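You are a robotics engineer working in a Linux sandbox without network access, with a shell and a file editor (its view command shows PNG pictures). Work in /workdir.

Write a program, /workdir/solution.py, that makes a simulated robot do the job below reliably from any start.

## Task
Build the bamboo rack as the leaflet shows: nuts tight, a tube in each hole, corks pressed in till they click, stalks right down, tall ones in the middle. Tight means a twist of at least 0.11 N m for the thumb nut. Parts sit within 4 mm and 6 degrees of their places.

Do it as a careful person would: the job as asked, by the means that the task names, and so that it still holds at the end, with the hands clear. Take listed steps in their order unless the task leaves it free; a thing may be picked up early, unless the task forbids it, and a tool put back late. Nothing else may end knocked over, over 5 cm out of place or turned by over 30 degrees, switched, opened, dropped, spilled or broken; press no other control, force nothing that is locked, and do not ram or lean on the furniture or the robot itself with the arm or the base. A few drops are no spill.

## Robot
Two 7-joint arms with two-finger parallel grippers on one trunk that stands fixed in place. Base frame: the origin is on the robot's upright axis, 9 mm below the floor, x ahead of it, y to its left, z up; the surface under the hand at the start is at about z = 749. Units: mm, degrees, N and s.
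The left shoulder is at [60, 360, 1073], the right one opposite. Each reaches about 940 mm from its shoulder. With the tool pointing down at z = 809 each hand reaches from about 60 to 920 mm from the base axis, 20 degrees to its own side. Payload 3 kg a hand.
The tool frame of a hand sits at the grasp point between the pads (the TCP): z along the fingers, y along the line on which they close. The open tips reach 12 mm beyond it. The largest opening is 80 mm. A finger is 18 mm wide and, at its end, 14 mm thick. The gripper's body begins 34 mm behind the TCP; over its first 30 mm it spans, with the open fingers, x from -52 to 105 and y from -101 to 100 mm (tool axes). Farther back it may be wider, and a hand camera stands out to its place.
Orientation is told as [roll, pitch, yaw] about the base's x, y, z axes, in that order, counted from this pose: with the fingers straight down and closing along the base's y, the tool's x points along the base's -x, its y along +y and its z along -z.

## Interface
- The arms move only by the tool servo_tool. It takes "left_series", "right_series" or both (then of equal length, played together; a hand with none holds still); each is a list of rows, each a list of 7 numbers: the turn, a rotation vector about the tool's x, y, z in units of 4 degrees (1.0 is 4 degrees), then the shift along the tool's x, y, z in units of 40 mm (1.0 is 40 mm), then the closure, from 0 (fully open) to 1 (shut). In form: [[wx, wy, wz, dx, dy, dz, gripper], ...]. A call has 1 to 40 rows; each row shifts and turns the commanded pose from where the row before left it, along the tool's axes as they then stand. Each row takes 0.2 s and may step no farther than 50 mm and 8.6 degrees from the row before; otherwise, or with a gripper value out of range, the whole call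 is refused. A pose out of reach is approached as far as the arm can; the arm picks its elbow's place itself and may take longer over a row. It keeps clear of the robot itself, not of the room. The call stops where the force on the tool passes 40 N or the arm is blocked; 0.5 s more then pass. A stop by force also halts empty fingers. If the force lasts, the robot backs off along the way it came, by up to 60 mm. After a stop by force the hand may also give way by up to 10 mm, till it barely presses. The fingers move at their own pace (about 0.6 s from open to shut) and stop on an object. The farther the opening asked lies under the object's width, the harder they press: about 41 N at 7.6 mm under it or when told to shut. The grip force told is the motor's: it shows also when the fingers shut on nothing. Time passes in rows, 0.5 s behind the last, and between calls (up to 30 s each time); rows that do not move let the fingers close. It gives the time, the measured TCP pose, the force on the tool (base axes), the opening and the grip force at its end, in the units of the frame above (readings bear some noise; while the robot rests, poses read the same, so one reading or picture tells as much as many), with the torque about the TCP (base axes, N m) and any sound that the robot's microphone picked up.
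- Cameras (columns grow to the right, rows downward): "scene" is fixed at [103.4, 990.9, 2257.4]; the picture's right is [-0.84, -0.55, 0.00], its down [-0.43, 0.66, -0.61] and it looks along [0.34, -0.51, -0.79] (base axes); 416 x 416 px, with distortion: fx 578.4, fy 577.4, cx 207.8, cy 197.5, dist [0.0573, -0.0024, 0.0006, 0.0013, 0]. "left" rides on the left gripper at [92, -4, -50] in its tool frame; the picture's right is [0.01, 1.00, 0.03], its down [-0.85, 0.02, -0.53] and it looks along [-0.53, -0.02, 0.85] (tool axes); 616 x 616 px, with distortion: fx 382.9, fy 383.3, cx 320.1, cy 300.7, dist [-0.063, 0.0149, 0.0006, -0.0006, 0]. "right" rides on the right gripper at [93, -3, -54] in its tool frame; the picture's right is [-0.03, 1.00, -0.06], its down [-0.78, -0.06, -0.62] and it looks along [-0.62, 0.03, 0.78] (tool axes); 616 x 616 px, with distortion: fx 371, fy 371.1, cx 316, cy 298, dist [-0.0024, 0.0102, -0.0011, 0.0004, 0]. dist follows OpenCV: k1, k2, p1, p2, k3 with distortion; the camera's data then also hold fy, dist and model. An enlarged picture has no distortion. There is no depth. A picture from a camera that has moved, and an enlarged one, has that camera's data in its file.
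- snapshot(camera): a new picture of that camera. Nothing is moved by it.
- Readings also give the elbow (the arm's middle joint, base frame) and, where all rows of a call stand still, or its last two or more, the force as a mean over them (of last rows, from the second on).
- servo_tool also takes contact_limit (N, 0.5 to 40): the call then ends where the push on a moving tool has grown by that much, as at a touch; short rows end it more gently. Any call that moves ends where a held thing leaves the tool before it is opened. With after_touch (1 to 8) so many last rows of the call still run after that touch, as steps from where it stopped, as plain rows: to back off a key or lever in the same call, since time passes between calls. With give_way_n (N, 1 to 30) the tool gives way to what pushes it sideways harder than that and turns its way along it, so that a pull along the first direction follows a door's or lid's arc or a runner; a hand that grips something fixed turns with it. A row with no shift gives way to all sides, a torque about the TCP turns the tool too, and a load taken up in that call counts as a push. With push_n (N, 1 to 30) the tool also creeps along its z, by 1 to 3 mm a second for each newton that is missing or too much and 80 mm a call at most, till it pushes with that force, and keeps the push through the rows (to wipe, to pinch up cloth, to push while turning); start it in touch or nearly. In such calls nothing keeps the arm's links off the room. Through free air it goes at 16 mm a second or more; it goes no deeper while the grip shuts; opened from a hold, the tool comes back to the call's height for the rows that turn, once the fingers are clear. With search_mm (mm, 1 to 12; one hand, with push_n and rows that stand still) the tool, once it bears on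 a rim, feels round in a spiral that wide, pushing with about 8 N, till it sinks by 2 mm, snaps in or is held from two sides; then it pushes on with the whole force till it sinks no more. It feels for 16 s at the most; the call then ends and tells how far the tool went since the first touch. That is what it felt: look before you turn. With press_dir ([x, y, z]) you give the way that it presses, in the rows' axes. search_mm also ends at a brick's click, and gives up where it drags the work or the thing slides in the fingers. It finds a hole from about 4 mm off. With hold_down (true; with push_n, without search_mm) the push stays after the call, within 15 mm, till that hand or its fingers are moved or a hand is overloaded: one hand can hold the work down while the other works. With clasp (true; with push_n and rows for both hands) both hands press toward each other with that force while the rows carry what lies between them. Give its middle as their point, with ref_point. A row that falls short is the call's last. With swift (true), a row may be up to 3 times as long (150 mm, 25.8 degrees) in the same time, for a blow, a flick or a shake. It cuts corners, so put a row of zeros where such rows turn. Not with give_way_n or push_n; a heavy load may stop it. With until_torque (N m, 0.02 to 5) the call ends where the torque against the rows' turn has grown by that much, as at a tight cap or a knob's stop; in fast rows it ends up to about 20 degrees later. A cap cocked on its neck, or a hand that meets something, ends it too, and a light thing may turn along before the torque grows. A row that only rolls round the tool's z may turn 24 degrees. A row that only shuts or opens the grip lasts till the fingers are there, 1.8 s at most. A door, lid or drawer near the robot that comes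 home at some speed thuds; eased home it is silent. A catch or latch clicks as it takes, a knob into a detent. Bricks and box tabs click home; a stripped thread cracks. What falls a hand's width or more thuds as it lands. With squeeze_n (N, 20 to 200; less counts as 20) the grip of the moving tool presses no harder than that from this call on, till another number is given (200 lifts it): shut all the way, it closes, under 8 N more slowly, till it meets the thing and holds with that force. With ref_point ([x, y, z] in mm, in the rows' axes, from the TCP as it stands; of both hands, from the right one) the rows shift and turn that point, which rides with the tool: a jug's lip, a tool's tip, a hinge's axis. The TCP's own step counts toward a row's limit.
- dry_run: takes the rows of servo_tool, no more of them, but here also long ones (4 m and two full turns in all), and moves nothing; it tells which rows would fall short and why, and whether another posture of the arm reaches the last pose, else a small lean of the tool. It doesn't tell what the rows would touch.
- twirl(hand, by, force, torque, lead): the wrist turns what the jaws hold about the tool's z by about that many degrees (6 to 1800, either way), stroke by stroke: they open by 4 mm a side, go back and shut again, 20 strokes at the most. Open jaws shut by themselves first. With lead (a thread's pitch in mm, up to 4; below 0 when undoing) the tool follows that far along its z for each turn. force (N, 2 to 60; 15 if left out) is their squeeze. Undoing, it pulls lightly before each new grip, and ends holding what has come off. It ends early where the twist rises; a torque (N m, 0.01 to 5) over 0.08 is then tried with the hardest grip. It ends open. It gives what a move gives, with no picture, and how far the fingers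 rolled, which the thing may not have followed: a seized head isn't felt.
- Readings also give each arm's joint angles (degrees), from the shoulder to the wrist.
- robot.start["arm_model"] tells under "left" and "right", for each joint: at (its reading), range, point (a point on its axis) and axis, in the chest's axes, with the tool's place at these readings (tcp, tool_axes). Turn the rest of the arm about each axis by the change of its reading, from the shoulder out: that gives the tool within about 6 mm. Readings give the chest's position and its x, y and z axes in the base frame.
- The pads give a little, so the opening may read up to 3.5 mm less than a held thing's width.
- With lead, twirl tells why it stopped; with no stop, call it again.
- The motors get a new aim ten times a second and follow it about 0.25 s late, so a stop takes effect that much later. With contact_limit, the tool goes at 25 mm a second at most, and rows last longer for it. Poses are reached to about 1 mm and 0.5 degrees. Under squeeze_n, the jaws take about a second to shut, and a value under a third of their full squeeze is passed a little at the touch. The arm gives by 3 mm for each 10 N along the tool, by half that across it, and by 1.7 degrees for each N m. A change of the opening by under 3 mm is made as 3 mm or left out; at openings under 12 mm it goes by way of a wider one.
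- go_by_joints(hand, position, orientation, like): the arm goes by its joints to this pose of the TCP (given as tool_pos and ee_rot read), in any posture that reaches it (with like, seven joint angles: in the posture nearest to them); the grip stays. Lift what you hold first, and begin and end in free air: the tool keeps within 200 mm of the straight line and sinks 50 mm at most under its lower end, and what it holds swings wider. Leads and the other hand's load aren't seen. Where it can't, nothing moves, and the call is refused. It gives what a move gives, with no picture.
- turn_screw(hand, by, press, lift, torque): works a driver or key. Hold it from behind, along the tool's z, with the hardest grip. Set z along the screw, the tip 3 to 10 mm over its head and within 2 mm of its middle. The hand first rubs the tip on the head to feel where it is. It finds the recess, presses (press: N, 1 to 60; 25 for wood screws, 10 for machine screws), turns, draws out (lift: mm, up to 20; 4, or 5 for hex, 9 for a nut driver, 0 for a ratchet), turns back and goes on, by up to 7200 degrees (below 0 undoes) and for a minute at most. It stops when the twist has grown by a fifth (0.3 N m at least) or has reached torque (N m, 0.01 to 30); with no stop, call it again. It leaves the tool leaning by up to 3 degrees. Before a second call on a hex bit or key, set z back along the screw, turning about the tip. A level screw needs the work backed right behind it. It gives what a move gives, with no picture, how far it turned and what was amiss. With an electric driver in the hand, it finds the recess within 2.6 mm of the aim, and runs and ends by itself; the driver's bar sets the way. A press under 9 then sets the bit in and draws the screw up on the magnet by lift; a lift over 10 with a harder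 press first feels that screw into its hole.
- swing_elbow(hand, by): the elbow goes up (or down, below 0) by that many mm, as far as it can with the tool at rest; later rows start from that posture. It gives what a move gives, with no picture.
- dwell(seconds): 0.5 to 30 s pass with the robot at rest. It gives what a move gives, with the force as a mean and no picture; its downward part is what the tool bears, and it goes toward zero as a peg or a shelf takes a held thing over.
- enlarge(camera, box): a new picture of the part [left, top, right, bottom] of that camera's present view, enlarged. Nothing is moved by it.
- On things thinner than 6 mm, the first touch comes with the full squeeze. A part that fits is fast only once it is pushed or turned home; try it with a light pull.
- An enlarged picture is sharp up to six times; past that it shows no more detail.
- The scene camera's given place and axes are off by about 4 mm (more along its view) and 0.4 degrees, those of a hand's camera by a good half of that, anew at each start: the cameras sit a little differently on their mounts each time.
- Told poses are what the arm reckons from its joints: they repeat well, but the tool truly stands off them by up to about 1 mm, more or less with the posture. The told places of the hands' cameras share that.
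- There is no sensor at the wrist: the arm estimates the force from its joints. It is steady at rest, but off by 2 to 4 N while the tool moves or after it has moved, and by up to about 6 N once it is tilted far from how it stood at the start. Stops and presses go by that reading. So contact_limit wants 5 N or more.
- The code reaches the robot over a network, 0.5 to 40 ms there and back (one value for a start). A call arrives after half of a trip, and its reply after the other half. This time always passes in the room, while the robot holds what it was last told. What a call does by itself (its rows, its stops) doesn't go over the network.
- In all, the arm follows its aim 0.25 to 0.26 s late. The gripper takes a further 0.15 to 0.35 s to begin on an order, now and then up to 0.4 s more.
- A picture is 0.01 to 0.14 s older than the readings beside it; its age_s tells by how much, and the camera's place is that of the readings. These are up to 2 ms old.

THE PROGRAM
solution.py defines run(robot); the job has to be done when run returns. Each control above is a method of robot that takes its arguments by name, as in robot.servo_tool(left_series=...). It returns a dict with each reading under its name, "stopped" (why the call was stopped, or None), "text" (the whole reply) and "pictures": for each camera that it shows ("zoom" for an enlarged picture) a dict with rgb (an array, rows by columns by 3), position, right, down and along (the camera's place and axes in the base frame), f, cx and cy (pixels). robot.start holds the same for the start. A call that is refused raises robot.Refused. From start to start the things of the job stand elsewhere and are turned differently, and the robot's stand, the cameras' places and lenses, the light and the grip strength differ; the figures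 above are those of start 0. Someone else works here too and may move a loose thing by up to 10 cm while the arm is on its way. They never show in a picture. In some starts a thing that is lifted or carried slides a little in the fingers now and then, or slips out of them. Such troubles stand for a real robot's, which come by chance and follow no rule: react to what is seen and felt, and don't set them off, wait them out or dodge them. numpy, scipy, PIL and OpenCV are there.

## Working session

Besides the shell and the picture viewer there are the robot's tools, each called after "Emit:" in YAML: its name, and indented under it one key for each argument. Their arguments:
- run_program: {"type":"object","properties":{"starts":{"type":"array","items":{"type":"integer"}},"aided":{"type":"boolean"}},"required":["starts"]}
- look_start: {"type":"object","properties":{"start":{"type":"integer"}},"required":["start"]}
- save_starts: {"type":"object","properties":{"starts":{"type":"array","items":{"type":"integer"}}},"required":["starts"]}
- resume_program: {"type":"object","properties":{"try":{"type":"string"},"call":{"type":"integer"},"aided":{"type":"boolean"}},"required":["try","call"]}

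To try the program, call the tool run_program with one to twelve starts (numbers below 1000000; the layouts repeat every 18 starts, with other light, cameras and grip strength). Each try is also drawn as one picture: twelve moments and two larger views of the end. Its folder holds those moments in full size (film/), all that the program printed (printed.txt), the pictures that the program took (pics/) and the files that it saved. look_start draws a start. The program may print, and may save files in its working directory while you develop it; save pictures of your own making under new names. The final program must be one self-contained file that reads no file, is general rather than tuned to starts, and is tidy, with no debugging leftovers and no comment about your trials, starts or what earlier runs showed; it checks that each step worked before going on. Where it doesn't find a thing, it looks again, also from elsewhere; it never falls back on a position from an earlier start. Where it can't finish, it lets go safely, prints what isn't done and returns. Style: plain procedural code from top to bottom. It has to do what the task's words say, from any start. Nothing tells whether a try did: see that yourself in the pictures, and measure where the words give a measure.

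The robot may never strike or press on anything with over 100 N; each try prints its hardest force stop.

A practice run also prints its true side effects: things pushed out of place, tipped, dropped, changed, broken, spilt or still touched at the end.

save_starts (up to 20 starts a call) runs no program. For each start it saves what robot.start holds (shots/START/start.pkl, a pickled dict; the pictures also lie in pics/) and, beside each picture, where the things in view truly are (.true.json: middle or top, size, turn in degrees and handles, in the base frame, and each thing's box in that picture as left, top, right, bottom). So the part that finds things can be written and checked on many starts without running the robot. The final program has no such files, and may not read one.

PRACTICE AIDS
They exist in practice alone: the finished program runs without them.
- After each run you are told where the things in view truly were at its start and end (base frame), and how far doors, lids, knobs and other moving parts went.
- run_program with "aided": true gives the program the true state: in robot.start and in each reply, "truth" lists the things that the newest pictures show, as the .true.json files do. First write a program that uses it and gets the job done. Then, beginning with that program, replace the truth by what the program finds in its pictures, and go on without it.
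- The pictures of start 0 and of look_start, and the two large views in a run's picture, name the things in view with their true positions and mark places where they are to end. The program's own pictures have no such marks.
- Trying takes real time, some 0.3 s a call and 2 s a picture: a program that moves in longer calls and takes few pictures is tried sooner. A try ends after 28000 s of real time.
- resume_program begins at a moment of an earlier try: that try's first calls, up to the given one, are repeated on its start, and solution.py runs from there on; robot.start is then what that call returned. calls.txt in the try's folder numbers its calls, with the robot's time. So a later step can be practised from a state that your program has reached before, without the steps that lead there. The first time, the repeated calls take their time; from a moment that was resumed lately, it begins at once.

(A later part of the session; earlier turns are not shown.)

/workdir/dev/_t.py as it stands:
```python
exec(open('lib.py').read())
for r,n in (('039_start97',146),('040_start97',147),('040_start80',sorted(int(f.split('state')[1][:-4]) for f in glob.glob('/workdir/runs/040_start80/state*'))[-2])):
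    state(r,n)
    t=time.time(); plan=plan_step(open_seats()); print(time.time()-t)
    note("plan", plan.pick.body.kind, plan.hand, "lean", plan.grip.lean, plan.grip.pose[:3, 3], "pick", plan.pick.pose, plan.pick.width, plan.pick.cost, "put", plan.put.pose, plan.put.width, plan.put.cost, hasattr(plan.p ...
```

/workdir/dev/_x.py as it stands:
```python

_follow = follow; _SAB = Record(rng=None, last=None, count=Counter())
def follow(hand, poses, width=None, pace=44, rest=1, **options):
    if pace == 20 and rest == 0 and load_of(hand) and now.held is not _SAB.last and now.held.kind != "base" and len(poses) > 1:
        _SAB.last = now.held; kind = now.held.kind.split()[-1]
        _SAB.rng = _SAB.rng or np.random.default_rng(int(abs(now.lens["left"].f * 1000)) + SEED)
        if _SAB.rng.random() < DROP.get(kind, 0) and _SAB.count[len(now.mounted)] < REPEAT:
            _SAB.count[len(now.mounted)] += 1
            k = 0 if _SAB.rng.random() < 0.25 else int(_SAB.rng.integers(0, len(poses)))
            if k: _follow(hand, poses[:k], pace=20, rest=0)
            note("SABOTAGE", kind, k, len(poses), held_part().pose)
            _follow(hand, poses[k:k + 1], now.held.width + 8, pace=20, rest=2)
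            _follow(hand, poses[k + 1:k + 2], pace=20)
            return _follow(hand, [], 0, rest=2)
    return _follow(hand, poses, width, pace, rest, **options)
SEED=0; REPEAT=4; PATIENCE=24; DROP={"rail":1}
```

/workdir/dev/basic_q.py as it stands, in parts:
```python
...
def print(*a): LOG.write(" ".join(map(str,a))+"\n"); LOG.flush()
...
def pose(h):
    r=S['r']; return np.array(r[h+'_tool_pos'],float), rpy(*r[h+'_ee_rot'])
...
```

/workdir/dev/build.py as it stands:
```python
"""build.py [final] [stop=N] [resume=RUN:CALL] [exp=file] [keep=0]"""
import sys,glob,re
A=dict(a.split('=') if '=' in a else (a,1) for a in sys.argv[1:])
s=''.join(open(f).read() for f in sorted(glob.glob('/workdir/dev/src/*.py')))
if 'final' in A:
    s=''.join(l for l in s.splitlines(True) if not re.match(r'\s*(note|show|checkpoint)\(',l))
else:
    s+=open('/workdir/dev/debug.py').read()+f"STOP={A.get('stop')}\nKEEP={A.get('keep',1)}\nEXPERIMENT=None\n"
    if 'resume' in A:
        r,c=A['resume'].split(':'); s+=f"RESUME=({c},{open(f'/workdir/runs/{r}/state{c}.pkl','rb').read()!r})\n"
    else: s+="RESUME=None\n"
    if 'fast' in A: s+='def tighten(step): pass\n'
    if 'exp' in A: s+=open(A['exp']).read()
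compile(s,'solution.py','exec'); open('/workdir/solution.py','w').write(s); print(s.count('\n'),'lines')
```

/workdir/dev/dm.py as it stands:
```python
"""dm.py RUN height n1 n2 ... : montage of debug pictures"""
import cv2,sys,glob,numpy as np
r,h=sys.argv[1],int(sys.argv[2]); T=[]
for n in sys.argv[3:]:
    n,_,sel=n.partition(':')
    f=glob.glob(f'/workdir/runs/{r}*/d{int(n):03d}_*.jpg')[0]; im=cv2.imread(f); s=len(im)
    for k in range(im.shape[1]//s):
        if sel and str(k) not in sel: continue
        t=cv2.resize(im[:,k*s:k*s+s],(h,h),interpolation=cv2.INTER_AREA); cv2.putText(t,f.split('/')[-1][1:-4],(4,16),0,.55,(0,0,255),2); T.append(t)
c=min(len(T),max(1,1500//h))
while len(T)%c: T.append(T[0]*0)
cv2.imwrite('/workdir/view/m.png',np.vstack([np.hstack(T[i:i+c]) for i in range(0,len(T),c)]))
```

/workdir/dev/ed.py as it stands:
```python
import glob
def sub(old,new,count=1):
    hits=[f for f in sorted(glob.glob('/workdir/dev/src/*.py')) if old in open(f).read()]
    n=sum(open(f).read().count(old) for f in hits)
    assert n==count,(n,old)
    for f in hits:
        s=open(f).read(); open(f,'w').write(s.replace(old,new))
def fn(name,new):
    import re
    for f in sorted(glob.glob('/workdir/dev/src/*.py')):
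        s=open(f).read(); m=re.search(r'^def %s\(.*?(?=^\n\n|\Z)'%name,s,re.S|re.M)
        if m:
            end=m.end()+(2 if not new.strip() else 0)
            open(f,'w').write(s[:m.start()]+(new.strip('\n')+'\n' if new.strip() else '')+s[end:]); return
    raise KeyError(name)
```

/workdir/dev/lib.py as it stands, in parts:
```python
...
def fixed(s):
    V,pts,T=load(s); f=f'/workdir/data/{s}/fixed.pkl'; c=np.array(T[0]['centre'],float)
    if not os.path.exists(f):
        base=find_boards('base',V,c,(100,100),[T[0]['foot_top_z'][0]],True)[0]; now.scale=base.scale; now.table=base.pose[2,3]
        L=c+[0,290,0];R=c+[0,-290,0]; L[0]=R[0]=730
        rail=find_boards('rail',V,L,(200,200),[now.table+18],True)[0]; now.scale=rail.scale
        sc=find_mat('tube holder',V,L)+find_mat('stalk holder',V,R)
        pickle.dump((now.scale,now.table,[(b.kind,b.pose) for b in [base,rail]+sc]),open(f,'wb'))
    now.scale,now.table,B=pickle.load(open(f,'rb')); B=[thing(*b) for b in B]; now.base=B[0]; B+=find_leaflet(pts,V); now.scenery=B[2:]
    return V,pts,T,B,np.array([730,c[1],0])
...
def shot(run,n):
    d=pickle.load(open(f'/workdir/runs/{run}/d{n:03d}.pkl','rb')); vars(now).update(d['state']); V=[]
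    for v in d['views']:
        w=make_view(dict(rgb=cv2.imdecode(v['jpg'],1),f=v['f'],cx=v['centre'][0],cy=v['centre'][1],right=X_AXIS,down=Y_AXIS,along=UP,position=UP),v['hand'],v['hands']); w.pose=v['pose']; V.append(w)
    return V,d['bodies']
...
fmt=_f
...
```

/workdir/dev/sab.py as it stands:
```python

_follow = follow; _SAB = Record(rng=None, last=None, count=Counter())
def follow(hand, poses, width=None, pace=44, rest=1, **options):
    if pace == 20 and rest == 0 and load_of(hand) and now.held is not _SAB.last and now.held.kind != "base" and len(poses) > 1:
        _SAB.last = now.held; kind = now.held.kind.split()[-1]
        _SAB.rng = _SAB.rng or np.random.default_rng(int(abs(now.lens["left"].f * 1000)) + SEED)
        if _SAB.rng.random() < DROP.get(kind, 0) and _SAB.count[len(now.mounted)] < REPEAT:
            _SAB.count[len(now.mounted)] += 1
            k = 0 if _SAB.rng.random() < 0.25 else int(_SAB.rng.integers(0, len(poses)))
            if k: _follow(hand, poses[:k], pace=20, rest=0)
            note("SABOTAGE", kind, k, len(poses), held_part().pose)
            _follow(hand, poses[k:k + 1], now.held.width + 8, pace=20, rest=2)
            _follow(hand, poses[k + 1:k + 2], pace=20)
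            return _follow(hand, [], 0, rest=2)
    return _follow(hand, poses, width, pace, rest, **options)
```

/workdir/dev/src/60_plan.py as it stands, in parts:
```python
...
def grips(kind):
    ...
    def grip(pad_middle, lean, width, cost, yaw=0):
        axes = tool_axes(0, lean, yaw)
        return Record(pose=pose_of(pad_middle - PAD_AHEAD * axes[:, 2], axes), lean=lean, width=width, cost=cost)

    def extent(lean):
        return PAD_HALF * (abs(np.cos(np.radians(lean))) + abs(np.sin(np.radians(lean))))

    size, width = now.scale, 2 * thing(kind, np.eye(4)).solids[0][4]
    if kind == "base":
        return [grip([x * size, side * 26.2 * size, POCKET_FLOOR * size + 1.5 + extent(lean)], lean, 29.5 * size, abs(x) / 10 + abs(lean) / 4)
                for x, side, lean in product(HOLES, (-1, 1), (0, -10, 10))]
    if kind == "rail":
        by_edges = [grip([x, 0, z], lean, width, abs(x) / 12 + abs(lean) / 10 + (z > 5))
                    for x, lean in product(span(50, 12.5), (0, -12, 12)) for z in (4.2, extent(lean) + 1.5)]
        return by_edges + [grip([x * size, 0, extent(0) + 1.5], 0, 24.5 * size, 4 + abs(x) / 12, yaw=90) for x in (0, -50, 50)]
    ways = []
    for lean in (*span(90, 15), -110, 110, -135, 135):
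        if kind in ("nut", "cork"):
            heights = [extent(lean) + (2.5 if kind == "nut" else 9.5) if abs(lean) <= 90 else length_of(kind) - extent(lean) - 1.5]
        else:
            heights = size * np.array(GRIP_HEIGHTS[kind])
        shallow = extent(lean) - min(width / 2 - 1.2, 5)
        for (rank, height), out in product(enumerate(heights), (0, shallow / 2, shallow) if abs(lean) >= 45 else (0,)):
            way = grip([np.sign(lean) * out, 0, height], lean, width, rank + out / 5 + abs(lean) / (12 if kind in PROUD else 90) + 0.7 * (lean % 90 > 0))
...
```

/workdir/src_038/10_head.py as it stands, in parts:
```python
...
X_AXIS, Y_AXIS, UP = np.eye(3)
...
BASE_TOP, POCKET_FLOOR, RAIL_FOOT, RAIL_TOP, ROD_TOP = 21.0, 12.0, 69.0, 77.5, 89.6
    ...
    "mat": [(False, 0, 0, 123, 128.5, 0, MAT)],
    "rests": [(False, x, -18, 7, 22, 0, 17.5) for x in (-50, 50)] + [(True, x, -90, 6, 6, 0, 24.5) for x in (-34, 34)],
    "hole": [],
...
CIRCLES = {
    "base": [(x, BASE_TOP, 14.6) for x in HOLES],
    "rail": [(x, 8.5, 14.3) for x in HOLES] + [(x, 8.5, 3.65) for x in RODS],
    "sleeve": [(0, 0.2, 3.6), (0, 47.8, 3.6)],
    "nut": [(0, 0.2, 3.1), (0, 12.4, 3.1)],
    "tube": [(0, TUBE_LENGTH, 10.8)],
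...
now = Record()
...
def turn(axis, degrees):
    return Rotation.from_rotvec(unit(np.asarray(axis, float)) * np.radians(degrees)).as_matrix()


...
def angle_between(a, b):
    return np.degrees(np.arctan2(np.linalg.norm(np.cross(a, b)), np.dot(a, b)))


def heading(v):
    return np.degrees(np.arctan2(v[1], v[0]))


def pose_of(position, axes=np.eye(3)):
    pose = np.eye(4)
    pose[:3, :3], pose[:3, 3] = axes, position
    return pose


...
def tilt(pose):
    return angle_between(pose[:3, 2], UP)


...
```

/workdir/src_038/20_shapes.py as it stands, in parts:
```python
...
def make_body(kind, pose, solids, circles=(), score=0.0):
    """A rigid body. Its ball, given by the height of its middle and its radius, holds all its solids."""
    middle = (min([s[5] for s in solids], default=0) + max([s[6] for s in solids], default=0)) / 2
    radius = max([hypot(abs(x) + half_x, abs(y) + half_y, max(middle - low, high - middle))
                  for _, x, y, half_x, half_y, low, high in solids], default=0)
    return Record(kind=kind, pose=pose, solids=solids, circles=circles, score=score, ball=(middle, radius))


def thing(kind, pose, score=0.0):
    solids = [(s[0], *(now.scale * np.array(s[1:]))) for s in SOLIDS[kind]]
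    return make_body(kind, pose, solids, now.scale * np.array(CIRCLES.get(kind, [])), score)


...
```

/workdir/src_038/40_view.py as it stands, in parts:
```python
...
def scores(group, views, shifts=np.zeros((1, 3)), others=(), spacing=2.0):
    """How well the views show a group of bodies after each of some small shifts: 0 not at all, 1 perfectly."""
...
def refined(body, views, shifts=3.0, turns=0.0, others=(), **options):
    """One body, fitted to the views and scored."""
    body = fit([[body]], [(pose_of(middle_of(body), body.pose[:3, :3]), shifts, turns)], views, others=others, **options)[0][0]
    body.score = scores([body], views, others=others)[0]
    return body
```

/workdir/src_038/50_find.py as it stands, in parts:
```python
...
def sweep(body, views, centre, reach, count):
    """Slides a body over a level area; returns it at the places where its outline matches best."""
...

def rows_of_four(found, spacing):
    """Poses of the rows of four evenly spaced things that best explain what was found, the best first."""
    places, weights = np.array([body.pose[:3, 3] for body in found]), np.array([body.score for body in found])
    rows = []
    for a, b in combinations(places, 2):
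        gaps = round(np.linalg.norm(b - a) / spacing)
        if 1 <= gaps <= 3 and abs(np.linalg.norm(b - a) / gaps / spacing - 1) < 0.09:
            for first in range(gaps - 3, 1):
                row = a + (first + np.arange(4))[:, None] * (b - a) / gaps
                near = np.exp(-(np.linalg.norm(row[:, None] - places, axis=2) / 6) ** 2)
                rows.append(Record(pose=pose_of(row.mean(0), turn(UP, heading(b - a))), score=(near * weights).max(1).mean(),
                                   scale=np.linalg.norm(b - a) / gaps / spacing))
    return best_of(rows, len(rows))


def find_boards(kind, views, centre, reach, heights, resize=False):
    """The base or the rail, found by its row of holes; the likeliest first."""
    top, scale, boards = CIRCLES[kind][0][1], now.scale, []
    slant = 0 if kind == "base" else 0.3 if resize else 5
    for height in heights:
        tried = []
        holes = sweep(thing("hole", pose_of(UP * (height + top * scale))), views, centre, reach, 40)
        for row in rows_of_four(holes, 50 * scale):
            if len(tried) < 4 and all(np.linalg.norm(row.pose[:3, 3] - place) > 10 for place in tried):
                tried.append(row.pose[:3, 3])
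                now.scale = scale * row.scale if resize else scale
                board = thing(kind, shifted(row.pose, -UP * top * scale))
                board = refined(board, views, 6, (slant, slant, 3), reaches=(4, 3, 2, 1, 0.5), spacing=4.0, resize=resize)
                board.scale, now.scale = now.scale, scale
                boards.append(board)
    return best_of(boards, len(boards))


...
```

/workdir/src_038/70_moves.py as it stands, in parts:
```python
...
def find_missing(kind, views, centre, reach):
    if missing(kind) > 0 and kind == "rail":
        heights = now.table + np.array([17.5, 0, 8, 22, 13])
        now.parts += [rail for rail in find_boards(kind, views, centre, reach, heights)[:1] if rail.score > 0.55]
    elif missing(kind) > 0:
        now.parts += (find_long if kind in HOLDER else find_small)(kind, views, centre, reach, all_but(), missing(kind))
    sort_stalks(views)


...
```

```bash
cd /workdir/dev; cat > _t2.py <<'E'
exec(open('lib.py').read())
for run,n in (('040_start80',11),('040_start0',11),('040_start24',11),('040_start58',11)):
    V,B=shot(run,n); r=now.rests[0]
    if len(V)<4: continue
    best=[]
    for hx,hy,y,top in product((3,3.5,4,5,6),(16,17,18,19,20,22),(-20,-19,-18,-17,-16),(17.5,)):
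        b=make_body('x',r.pose,[(False,*(now.scale*np.array([x,y,hx,hy,7.6,top]))) for x in (-50,50)])
        best.append((round(scores([b],V[2:])[0],2),hx,hy,y,top))
    print(run,sorted(best)[-2:])
E
python3 _t2.py
```

```text
040_start80 [(np.float64(0.73), 5, 19, -18, 17.5), (np.float64(0.74), 5, 20, -18, 17.5)]
040_start0 [(np.float64(0.56), 5, 20, -18, 17.5), (np.float64(0.57), 6, 20, -18, 17.5)]
040_start24 [(np.float64(0.41), 6, 16, -16, 17.5), (np.float64(0.41), 6, 17, -16, 17.5)]
040_start58 [(np.float64(0.59), 6, 20, -17, 17.5), (np.float64(0.61), 6, 20, -18, 17.5)]
```

```bash
cd /workdir/dev; cat > _e.py <<'E'
from ed import *
sub('(False, x, -18, 7, 22, 0, 17.5)','(False, x, -18, 5.5, 20, 0, 17.5)')
sub('''        return by_edges + [grip([x * size, 0, extent(0) + 1.5], 0, 24.5 * size, 4 + abs(x) / 12, yaw=90) for x in (0, -50, 50)]
''','''        by_holes = [grip([x * size, 0, extent(0) + z], 0, 24.5 * size, 3 + z + abs(x) / 12, yaw=90)
                    for x, z in product((0, -50, 50), (1.5, 4))]
        return by_edges + by_holes
''')
E
python3 _e.py; python3 _t.py;  python3 build.py fast stop=3 exp=_x.py
```

```text
0.09974336624145508
plan rail left lean 0 [0 0 13.5] pick <[598 355 770.7] z[0.32 0.13 -0.94] x-157> 39.4 9.72 put <[633.6 32.3 827.4] z[0 0 -1] x-166> 39.4 9.6 True
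2091 linesTraceback (most recent call last):
  File "/workdir/dev/_t.py", line 4, in <module>
    t=time.time(); plan=plan_step(open_seats()); print(time.time()-t)
                        ~~~~~~~~~^^^^^^^^^^^^^^
  File "/workdir/dev/src/60_plan.py", line 317, in plan_step
    raise Setback(f"no {seats[0].kind} can be taken")
Setback: no rail can be taken
```

```bash
cd /workdir/dev; sed -i 's/    state(r,n)/    state(r,n); now.rests=[thing("rests",b.pose) for b in now.rests]/' _t.py; python3 _t.py
```

```text
0.09914588928222656
plan rail left lean 0 [0 0 13.5] pick <[598 355 770.7] z[0.32 0.13 -0.94] x-157> 39.4 9.71 put <[633.6 32.3 827.4] z[0 0 -1] x-166> 39.4 9.6 True
0.20851778984069824
plan rail left lean 0 [0 0 16] pick <[613 342 772.3] z[0.26 0.09 -0.96] x-159> 39.4 14.2 put <[634.3 32.5 830.2] z[0 0 -1] x-166> 39.4 7.96 True
0.21360349655151367
plan rail left lean 0 [0 0 16] pick <[711.9 265.1 761.9] z[0.25 -0.26 -0.93] x126> 38.6 13.8 put <[717.3 172.6 819.6] z[0 0 -1] x133> 38.6 8.69 True
```

Emit:
run_program:
  starts: [97,80,21,24,82]
  aided: true

```text
start 97: the program ran to its end; ended at 743 s after 419 calls; force stops 0; side effects: none; picture: runs/041_start97/film.png
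truly, at the start (base frame, mm): rack base middle [630.0, 61.0, 789.0], turned 83.0 degrees; brass sleeve middle [783.0, 240.0, 767.0], turned -77.0 degrees; brass sleeve middle [602.0, 253.0, 775.0], turned 22.0 degrees; tube rail middle [610.0, 360.0, 765.0], turned -70.0 degrees; glass tube middle [750.0, 522.0, 792.0], turned 111.0 degrees; glass tube middle [698.0, 431.0, 800.0], turned -30.0 degrees; glass tube middle [763.0, 398.0, 800.0], turned 48.0 degrees; glass tube middle [776.0, 304.0, 800.0], turned 140.0 degrees; short bamboo stalk middle [803.0, -217.0, 841.0], turned 119.0 degrees; tall bamboo stalk middle [825.0, -164.0, 858.0], turned 38.0 degrees; tall bamboo stalk middle [920.0, -343.0, 754.0], turned 156.0 degrees; short bamboo stalk middle [843.0, -248.0, 841.0], turned 166.0 degrees; thumb nut middle [602.0, -159.0, 752.0], turned -88.0 degrees; thumb nut middle [644.0, -314.0, 757.0], turned -179.0 degrees; cork middle [687.0, -140.0, 761.0], turned -88.0 degrees; cork middle [756.0, -191.0, 761.0], turned -25.0 degrees
truly, at the end (base frame, mm): rack base middle [633.0, 33.0, 789.0], turned 103.0 degrees; brass sleeve middle [659.0, -81.0, 789.0], turned -75.0 degrees; brass sleeve middle [606.0, 147.0, 789.0], turned 8.0 degrees; tube rail middle [633.0, 33.0, 819.0], turned -77.0 degrees; glass tube middle [776.0, 304.0, 800.0], turned 140.0 degrees; short bamboo stalk middle [803.0, -217.0, 841.0], turned 119.0 degrees; tall bamboo stalk middle [825.0, -164.0, 858.0], turned 38.0 degrees; tall bamboo stalk middle [920.0, -343.0, 754.0], turned 156.0 degrees; short bamboo stalk middle [843.0, -248.0, 841.0], turned 166.0 degrees; thumb nut middle [602.0, -159.0, 752.0], turned -88.0 degrees; thumb nut middle [644.0, -314.0, 757.0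], turned -179.0 degrees; cork middle [687.0, -140.0, 761.0], turned -88.0 degrees; cork middle [756.0, -191.0, 761.0], turned -25.0 degrees; cork middle [690.0, -233.0, 761.0], turned 108.0 degrees; cork middle [757.0, -347.0, 761.0], turned -136.0 degrees; parts board middle [757.0, -239.0, 766.0], turned -84.0 degrees
Trying again: the sleeve slipped out
Trying again: the rail slipped out
Trying again: the rail is not where it was
Trying again: the rail slipped out
Trying again: the rail slipped out
Trying again: the rail slipped out

start 80: the program ran to its end; ended at 583 s after 326 calls; force stops 0; side effects: none; picture: runs/041_start80/film.png
truly, at the start (base frame, mm): rack base middle [717.0, 173.0, 780.0], turned -156.0 degrees; brass sleeve middle [571.0, 407.0, 767.0], turned 74.0 degrees; brass sleeve middle [541.0, 345.0, 759.0], turned -15.0 degrees; tube rail middle [674.0, 438.0, 756.0], turned -80.0 degrees; glass tube middle [780.0, 564.0, 791.0], turned 130.0 degrees; glass tube middle [717.0, 475.0, 791.0], turned -65.0 degrees; glass tube middle [813.0, 445.0, 791.0], turned 108.0 degrees; glass tube middle [831.0, 362.0, 791.0], turned 11.0 degrees; short bamboo stalk middle [797.0, -37.0, 750.0], turned -52.0 degrees; tall bamboo stalk middle [780.0, -163.0, 753.0], turned -87.0 degrees; tall bamboo stalk middle [811.0, -188.0, 847.0], turned -9.0 degrees; short bamboo stalk middle [817.0, -235.0, 830.0], turned 77.0 degrees; thumb nut middle [600.0, -100.0, 741.0], turned -60.0 degrees; thumb nut middle [660.0, -254.0, 749.0], turned 9.0 degrees; cork middle [705.0, -26.0, 745.0], turned -142.0 degrees; cork middle [731.0, -123.0, 753.0], turned -22.0 degrees
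truly, at the end (base frame, mm): rack base middle [703.0, 187.0, 780.0], turned -137.0 degrees; brass sleeve middle [621.0, 109.0, 780.0], turned 47.0 degrees; brass sleeve middle [785.0, 265.0, 780.0], turned -4.0 degrees; tube rail middle [703.0, 188.0, 809.0], turned 43.0 degrees; glass tube middle [780.0, 564.0, 791.0], turned 130.0 degrees; glass tube middle [717.0, 475.0, 791.0], turned -65.0 degrees; glass tube middle [813.0, 445.0, 791.0], turned 108.0 degrees; glass tube middle [831.0, 362.0, 791.0], turned 11.0 degrees; short bamboo stalk middle [797.0, -37.0, 750.0], turned -52.0 degrees; tall bamboo stalk middle [780.0, -163.0, 753.0], turned -87.0 degrees; thumb nut middle [600.0, -100.0, 741.0], turned -60.0 degrees; thumb nut middle [660.0, -254.0, 749.0], turned 9.0 degrees; cork middle [705.0, -26.0, 745.0], turned -142.0 degrees; cork middle [731.0, -123.0, 753.0], turned -22.0 degrees; cork middle [716.0, -204.0, 753.0], turned 14.0 degrees; cork middle [779.0, -307.0, 745.0], turned -93.0 degrees
Trying again: the rail slipped out
Trying again: the rail slipped out
Trying again: the rail slipped out
Trying again: the rail slipped out

start 21: the program ran to its end; ended at 581 s after 328 calls; force stops 0; side effects: none; picture: runs/041_start21/film.png
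truly, at the start (base frame, mm): rack base middle [650.0, 34.0, 791.0], turned 57.0 degrees; brass sleeve middle [864.0, 223.0, 771.0], turned -62.0 degrees; brass sleeve middle [816.0, 333.0, 779.0], turned -172.0 degrees; tube rail middle [685.0, 382.0, 769.0], turned 91.0 degrees; glass tube middle [754.0, 498.0, 802.0], turned 140.0 degrees; glass tube middle [831.0, 425.0, 795.0], turned 128.0 degrees; glass tube middle [818.0, 369.0, 802.0], turned -151.0 degrees; glass tube middle [779.0, 233.0, 795.0], turned -76.0 degrees; short bamboo stalk middle [783.0, -115.0, 840.0], turned -135.0 degrees; tall bamboo stalk middle [818.0, -241.0, 856.0], turned -165.0 degrees; tall bamboo stalk middle [819.0, -361.0, 763.0], turned -104.0 degrees; short bamboo stalk middle [780.0, -200.0, 840.0], turned -1.0 degrees; thumb nut middle [584.0, -123.0, 754.0], turned -97.0 degrees; thumb nut middle [610.0, -237.0, 762.0], turned 56.0 degrees; cork middle [663.0, -140.0, 765.0], turned 168.0 degrees; cork middle [711.0, -176.0, 765.0], turned -152.0 degrees
truly, at the end (base frame, mm): rack base middle [622.0, 35.0, 791.0], turned 96.0 degrees; brass sleeve middle [611.0, 143.0, 792.0], turned -114.0 degrees; brass sleeve middle [633.0, -73.0, 792.0], turned -67.0 degrees; tube rail middle [622.0, 35.0, 819.0], turned 96.0 degrees; glass tube middle [754.0, 498.0, 802.0], turned 140.0 degrees; glass tube middle [831.0, 425.0, 795.0], turned 128.0 degrees; glass tube middle [818.0, 369.0, 802.0], turned -151.0 degrees; glass tube middle [779.0, 233.0, 795.0], turned -76.0 degrees; short bamboo stalk middle [783.0, -115.0, 840.0], turned -135.0 degrees; tall bamboo stalk middle [818.0, -241.0, 856.0], turned -165.0 degrees; tall bamboo stalk middle [819.0, -361.0, 763.0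], turned -104.0 degrees; short bamboo stalk middle [780.0, -200.0, 840.0], turned -1.0 degrees; thumb nut middle [584.0, -123.0, 754.0], turned -97.0 degrees; thumb nut middle [610.0, -237.0, 762.0], turned 56.0 degrees; cork middle [663.0, -140.0, 765.0], turned 168.0 degrees; cork middle [711.0, -176.0, 765.0], turned -152.0 degrees
Trying again: the rail slipped out
Trying again: the rail slipped out
Trying again: the rail slipped out
Trying again: the rail slipped out

start 24: the program ran to its end; ended at 1124 s after 614 calls; force stops 0; side effects: none; picture: runs/041_start24/film.png
truly, at the start (base frame, mm): rack base middle [717.0, -61.0, 778.0], turned 21.0 degrees; brass sleeve middle [600.0, 94.0, 756.0], turned 40.0 degrees; brass sleeve middle [586.0, 225.0, 764.0], turned 32.0 degrees; tube rail middle [701.0, 250.0, 754.0], turned -96.0 degrees; glass tube middle [868.0, 381.0, 781.0], turned -170.0 degrees; glass tube middle [794.0, 271.0, 789.0], turned -88.0 degrees; glass tube middle [832.0, 210.0, 789.0], turned 162.0 degrees; glass tube middle [877.0, 99.0, 781.0], turned -38.0 degrees; short bamboo stalk middle [791.0, -225.0, 746.0], turned 160.0 degrees; tall bamboo stalk middle [772.0, -367.0, 847.0], turned 121.0 degrees; tall bamboo stalk middle [832.0, -501.0, 742.0], turned 94.0 degrees; short bamboo stalk middle [809.0, -313.0, 830.0], turned 71.0 degrees; thumb nut middle [623.0, -277.0, 746.0], turned -119.0 degrees; thumb nut middle [593.0, -348.0, 746.0], turned 128.0 degrees; cork middle [739.0, -227.0, 750.0], turned 42.0 degrees; cork middle [688.0, -312.0, 750.0], turned 155.0 degrees
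truly, at the end (base frame, mm): rack base middle [658.0, -46.0, 778.0], turned 80.0 degrees; brass sleeve middle [639.0, -161.0, 778.0], turned 20.0 degrees; brass sleeve middle [678.0, 68.0, 778.0], turned 11.0 degrees; tube rail middle [704.0, 198.0, 779.0], turned -95.0 degrees; glass tube middle [868.0, 381.0, 781.0], turned -170.0 degrees; glass tube middle [794.0, 271.0, 789.0], turned -88.0 degrees; glass tube middle [832.0, 210.0, 789.0], turned 162.0 degrees; glass tube middle [877.0, 99.0, 781.0], turned -38.0 degrees; short bamboo stalk middle [791.0, -225.0, 746.0], turned 160.0 degrees; tall bamboo stalk middle [772.0, -367.0, 847.0], turned 121.0 degrees; tall bamboo stalk middle [832.0, -501.0, 742.0], turned 94.0 degrees; short bamboo stalk middle [809.0, -313.0, 830.0], turned 71.0 degrees; thumb nut middle [623.0, -277.0, 746.0], turned -119.0 degrees; thumb nut middle [593.0, -348.0, 746.0], turned 128.0 degrees; cork middle [739.0, -227.0, 750.0], turned 42.0 degrees; cork middle [688.0, -312.0, 750.0], turned 155.0 degrees
Trying again: the rail slipped out
Trying again: the rail slipped out
Trying again: no rail can be taken
Trying again: no rail can be taken
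Trying again: no rail can be taken
Trying again: no rail can be taken
Trying again: no rail can be taken
Trying again: no rail can be taken
Trying again: no rail can be taken
Trying again: no rail can be taken
Trying again: no rail can be taken
Trying again: no rail can be taken
Not done: 1 x rail not in its place; 2 x nut not in its place; 4 x tube not in its place; 4 x cork not in its place; 2 x short stalk not in its place; 2 x tall stalk not in its place

start 82: the program ran to its end; ended at 617 s after 338 calls; force stops 0; side effects: none; picture: runs/041_start82/film.png
truly, at the start (base frame, mm): rack base middle [703.0, -41.0, 783.0], turned -139.0 degrees; brass sleeve middle [605.0, 371.0, 763.0], turned -162.0 degrees; brass sleeve middle [872.0, 125.0, 763.0], turned 173.0 degrees; tube rail middle [712.0, 238.0, 761.0], turned -103.0 degrees; glass tube middle [854.0, 358.0, 786.0], turned 94.0 degrees; glass tube middle [885.0, 272.0, 786.0], turned -60.0 degrees; glass tube middle [787.0, 191.0, 794.0], turned 141.0 degrees; glass tube middle [796.0, 104.0, 794.0], turned -148.0 degrees; short bamboo stalk middle [737.0, -274.0, 832.0], turned -139.0 degrees; tall bamboo stalk middle [739.0, -408.0, 847.0], turned -145.0 degrees; tall bamboo stalk middle [721.0, -494.0, 754.0], turned -56.0 degrees; short bamboo stalk middle [745.0, -351.0, 832.0], turned -64.0 degrees; thumb nut middle [550.0, -221.0, 746.0], turned 54.0 degrees; thumb nut middle [585.0, -356.0, 753.0], turned 54.0 degrees; cork middle [676.0, -285.0, 757.0], turned 75.0 degrees; cork middle [633.0, -354.0, 757.0], turned 74.0 degrees
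truly, at the end (base frame, mm): rack base middle [660.0, -102.0, 783.0], turned -119.0 degrees; brass sleeve middle [714.0, -7.0, 783.0], turned 176.0 degrees; brass sleeve middle [608.0, -196.0, 783.0], turned 134.0 degrees; tube rail middle [661.0, -102.0, 811.0], turned -119.0 degrees; glass tube middle [854.0, 358.0, 786.0], turned 94.0 degrees; glass tube middle [885.0, 272.0, 786.0], turned -60.0 degrees; glass tube middle [787.0, 191.0, 794.0], turned 141.0 degrees; glass tube middle [581.0, -14.0, 786.0], turned -169.0 degrees; short bamboo stalk middle [737.0, -274.0, 832.0], turned -139.0 degrees; tall bamboo stalk middle [721.0, -494.0, 754.0], turned -56.0 degrees; short bamboo stalk middle [745.0, -351.0, 832.0], turned -64.0 degrees; thumb nut middle [550.0, -221.0, 746.0], turned 54.0 degrees; thumb nut middle [585.0, -356.0, 753.0], turned 54.0 degrees; cork middle [676.0, -285.0, 757.0], turned 75.0 degrees; cork middle [633.0, -354.0, 757.0], turned 74.0 degrees; cork middle [621.0, -402.0, 757.0], turned 11.0 degrees
Trying again: the rail slipped out
Trying again: the rail slipped out
Trying again: the rail slipped out
Trying again: the rail slipped out
```

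```bash
cd /workdir; grep -h "stock" runs/041_start24/log.txt | grep -o "\[rail <[^>]*> [0-9.]*" | head -3; grep -h "plan rail" runs/041_*/log.txt | awk '{print $9,$10,$11}' | sort | uniq -c | tr '\n' ';'; n=$(ls runs/041_start24/*stock.jpg | tail -1 | sed 's/.*d0*//; s/_.*//'); ls runs/041_start24/*stock.jpg | tail -1; cd dev; python3 dm.py 041_start24 500 20:2,3
```

```text
[rail <[702.3 226.3 749.2] z[0 0 1] x83> 0.88
      1 [-0.67 0 15.1];      1 [-11.8 0 15.1];      1 [-12.5 0 13.5];      3 [-12.5 0 7.4];      1 [-24.3 0 15.1];      1 [-50 0 13.5];      3 [0 0 13.5];      3 [0 0 7.4];      1 [12.5 0 13.5];      1 [12.5 0 7.4];      1 [13.2 0 15.1];      3 [25 0 7.4];      1 [49.3 0 15.1];      2 [51.8 0 13.5];runs/041_start24/d034_stock.jpg
```

View /workdir/view/m.png

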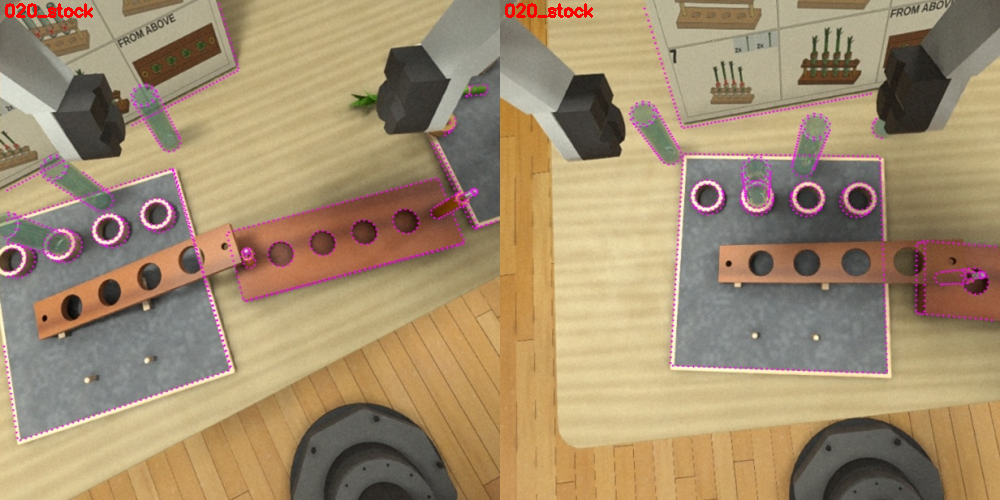

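```bash
cd /workdir/dev; cat > _e.py <<'E'
from ed import *
fn('best_of','''
def best_of(bodies, count=1, apart=0):
    """The bodies with the best scores, leaving out those that are nearer to a better one than they must be apart."""
    best = []
    for body in sorted(bodies, key=lambda body: -body.score):
        if len(best) < count and all(np.linalg.norm(body.pose[:3, 3] - other.pose[:3, 3]) >= apart for other in best):
            best.append(body)
    return best
''')
fn('rows_of_four','''
def rows_of_four(found, spacing):
    """Poses of the rows of four evenly spaced things that best explain what was found, the best first."""
    places, weights = np.array([body.pose[:3, 3] for body in found]), np.array([body.score for body in found])
    rows = []
    for a, b in combinations(places, 2):
        gaps = round(np.linalg.norm(b - a) / spacing)
        if 1 <= gaps <= 3 and abs(np.linalg.norm(b - a) / gaps / spacing - 1) < 0.09:
            axes = turn(UP, heading(b - a)) @ turn(Y_AXIS, angle_between(b - a, UP) - 90)
            for first in range(gaps - 3, 1):
                row = a + (first + np.arange(4))[:, None] * (b - a) / gaps
                near = np.exp(-(np.linalg.norm(row[:, None] - places, axis=2) / 6) ** 2)
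                rows.append(Record(pose=pose_of(row.mean(0), axes), score=(near * weights).max(1).mean(),
                                   scale=np.linalg.norm(b - a) / gaps / spacing))
    return best_of(rows, 5, apart=10)
''')
fn('find_boards','''
def find_boards(kind, views, centre, reach, heights, resize=False):
    """The base or the rail, found by its row of holes at some of the heights; the likeliest first."""
    top, scale, boards = CIRCLES[kind][0][1], now.scale, []
    slant = 0 if kind == "base" else 0.3 if resize else 5
    holes = [hole for z in heights for hole in sweep(thing("hole", pose_of(UP * (z + top * scale))), views, centre, reach, 40)]
    for row in rows_of_four(best_of(holes, 40, apart=20 * (len(heights) > 1)), 50 * scale):
        now.scale = scale * row.scale if resize else scale
        board = thing(kind, row.pose @ pose_of(-UP * top * scale))
        board = refined(board, views, 6, (slant, slant, 3), reaches=(4, 3, 2, 1, 0.5), spacing=4.0, resize=resize)
        board.scale, now.scale = now.scale, scale
        boards.append(board)
    return best_of(boards, len(boards))
''')
sub('''        heights = now.table + np.array([17.5, 0, 8, 22, 13])
''','''        heights = now.table + np.arange(0, ROD_TOP, 4)
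''')
E
python3 _e.py; cat > _t.py <<'E'
exec(open('lib.py').read())
for f in sorted(glob.glob('/workdir/runs/04[01]_*/d*stock.jpg')):
    run=f.split('/')[-2]; n=int(f.split('/')[-1][1:4])
    if (run,) in (('041_start24',),) and n>20 or run=='040_start80' and n>11: continue
    V,B=shot(run,n); old=[b for b in B if b.kind=='rail']
    now.parts=[p for p in now.parts if p.kind!='rail']; t=time.time()
    find_missing('rail',V,np.array([740, now.middle, now.table]), (340, 640))
    new=[p for p in now.parts if p.kind=='rail']
    print(run[4:],n,'%.0fs'%(time.time()-t),[fmt(b.score) for b in old],[fmt([b.score,tilt(b.pose)]) for b in new], fmt(np.linalg.norm(old[0].pose[:3,3]-new[0].pose[:3,3])) if old and new else '***',end=' | ')
E
python3 _t.py
```

```text
start0 11 9s ['0.84'] ['[0.84 0.56]'] 0.24 | start1 11 7s ['0.94'] ['[0.94 0.74]'] 0.28 | start2 11 6s ['0.84'] ['[0.85 10.6]'] 0.15 | start21 8 6s ['0.91'] ['[0.92 3.25]'] 0.56 | start21 14 5s ['0.91'] ['[0.93 3.4]'] 0.58 | start24 11 5s ['0.88'] ['[0.89 1.17]'] 0.35 | start29 11 5s ['0.94'] ['[0.95 1.55]'] 0.19 | start41 11 5s ['0.91'] ['[0.93 1.1]'] 0.61 | start58 11 6s ['0.87'] ['[0.87 8.12]'] 0.27 | start80 11 5s ['0.85'] ['[0.88 21.1]'] 0.07 | start81 12 5s ['0.9'] ['[0.92 0.88]'] 0.09 | start81 15 5s ['0.8'] ['[0.78 2.68]'] 2.91 | start82 12 4s ['0.84'] ['[0.89 0.95]'] 0.42 | start97 11 5s ['0.92'] ['[0.92 15.6]'] 0.09 | start97 14 5s ['0.93'] ['[0.93 15.8]'] 0.13 | start97 17 5s ['0.91'] ['[0.94 0.36]'] 0.28 | start21 11 4s ['0.91'] ['[0.93 3.25]'] 0.48 | start21 14 5s ['0.92'] ['[0.94 2.15]'] 0.22 | start21 17 5s ['0.92'] ['[0.93 2.45]'] 0.37 | start21 20 5s ['0.91'] ['[0.92 5.79]'] 0.58 | start24 11 5s ['0.88'] ['[0.9 0.66]'] 0.47 | start24 14 5s [] ['[0.87 12.9]'] *** | start24 16 5s [] ['[0.87 12.8]'] ***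 | start24 18 5s [] ['[0.87 12.9]'] *** | start24 20 5s [] ['[0.87 12.8]'] *** | start80 11 5s ['0.82'] ['[0.75 14.8]'] 2.14 | start80 14 5s ['0.85'] ['[0.87 0.71]'] 0.1 | start80 17 5s ['0.8'] ['[0.8 0.3]'] 0.14 | start80 20 6s ['0.79'] ['[0.8 0.23]'] 0.15 | start82 12 4s ['0.84'] ['[0.89 1.43]'] 0.48 | start82 15 5s ['0.84'] ['[0.89 1.69]'] 0.53 | start82 18 4s ['0.82'] ['[0.86 0.31]'] 0.44 | start82 21 4s ['0.79'] ['[0.83 0.54]'] 0.3 | start97 6 5s ['0.92'] ['[0.93 0.18]'] 0.23 | start97 15 5s ['0.92'] ['[0.92 15.6]'] 0.29 | start97 18 5s ['0.93'] ['[0.93 15.7]'] 0.13 | start97 21 5s ['0.91'] ['[0.92 4.36]'] 0.21 | start97 24 5s ['0.72'] ['[0.77 0.2]'] 0.29 | start97 27 5s ['0.75'] ['[0.81 0.43]'] 0.26 | 
```

```bash
cd /workdir; sed -i 's/np.arange(0, ROD_TOP, 4)/np.arange(0, ROD_TOP, 5)/' dev/src/70_moves.py; grep -h -B4 "is not where" runs/041_start97/log.txt | cut -c1-200;  grep -h "plan rail" runs/041_start97/log.txt | cut -c1-130; cd dev; python3 dm.py 041_start97 450 16 19
```

```text
       355 #195 . servo l 16 [] -> [622.4 274.6 823.1] e[-0 0.1 0.5] F[0 0 -0.1] w80.0 
       356 #196 . servo l 4 [] -> [622.3 274.8 823] e[-0.1 0.3 0.4] F[1 0.5 -0.1] w30.7 
 447   356 #197 sighted rail 0.13 [6.69 -5.01 0.01 0 0 0.07]
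 447   356 #197 pic 16 pick
 447   356 #197 SETBACK the rail is not where it was
 369   261 #143 plan rail left lean 0 [12.5 0 7.4] pick <[615.5 348.9 768.2] z[0 0 -1] x110> 57.9 7.21 put <[636.2 20.7 821.6] z[0
 437   339 #194 plan rail left lean 0 [51.8 0 13.5] pick <[636.6 279.6 769.7] z[0.26 0.09 -0.96] x-160> 30.4 14.8 put <[645.5 -17.
 503   417 #237 plan rail left lean 0 [51.8 0 13.5] pick <[602.3 289.8 769.6] z[0.27 0.06 -0.96] x-166> 39.4 7.25 put <[645.4 -17.
 587   511 #290 plan rail left lean 0 [-12.5 0 7.4] pick <[660.1 212.1 760.8] z[-0.02 0.07 -1] x105> 57.9 9.77 put <[630.7 44.9 82
 673   600 #341 plan rail left lean 0 [0 0 13.5] pick <[687.3 90.3 756.1] z[0 0 -1] x-166> 39.4 11.8 put <[633.5 32.8 827.2] z[0 0
 758   689 #391 plan rail left lean 0 [0 0 13.5] pick <[688.4 91.6 756.1] z[0 0 -1] x-167> 39.4 9.12 put <[633.6 32.8 827.2] z[0 0
```

View /workdir/view/m.png

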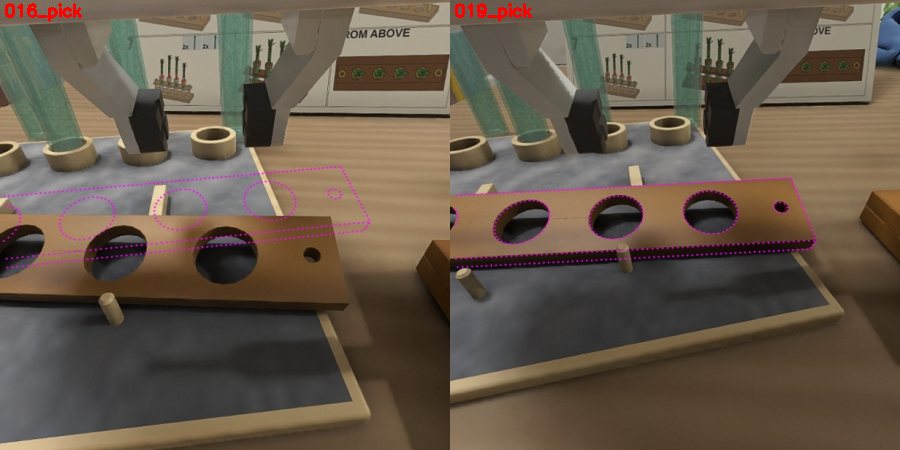

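```bash
cd /workdir/dev; df -h /workdir | tail -1; du -sh ../runs; (cat sab.py; echo 'SEED=1; REPEAT=1; DROP={"sleeve":.6,"nut":.6,"tube":.3,"cork":.5,"stalk":.7}') > _x.py; python3 build.py fast exp=_x.py
```

```text
/dev/vda        252G  8.5G   73G  11% /
6.1G	../runs
2093 lines
```

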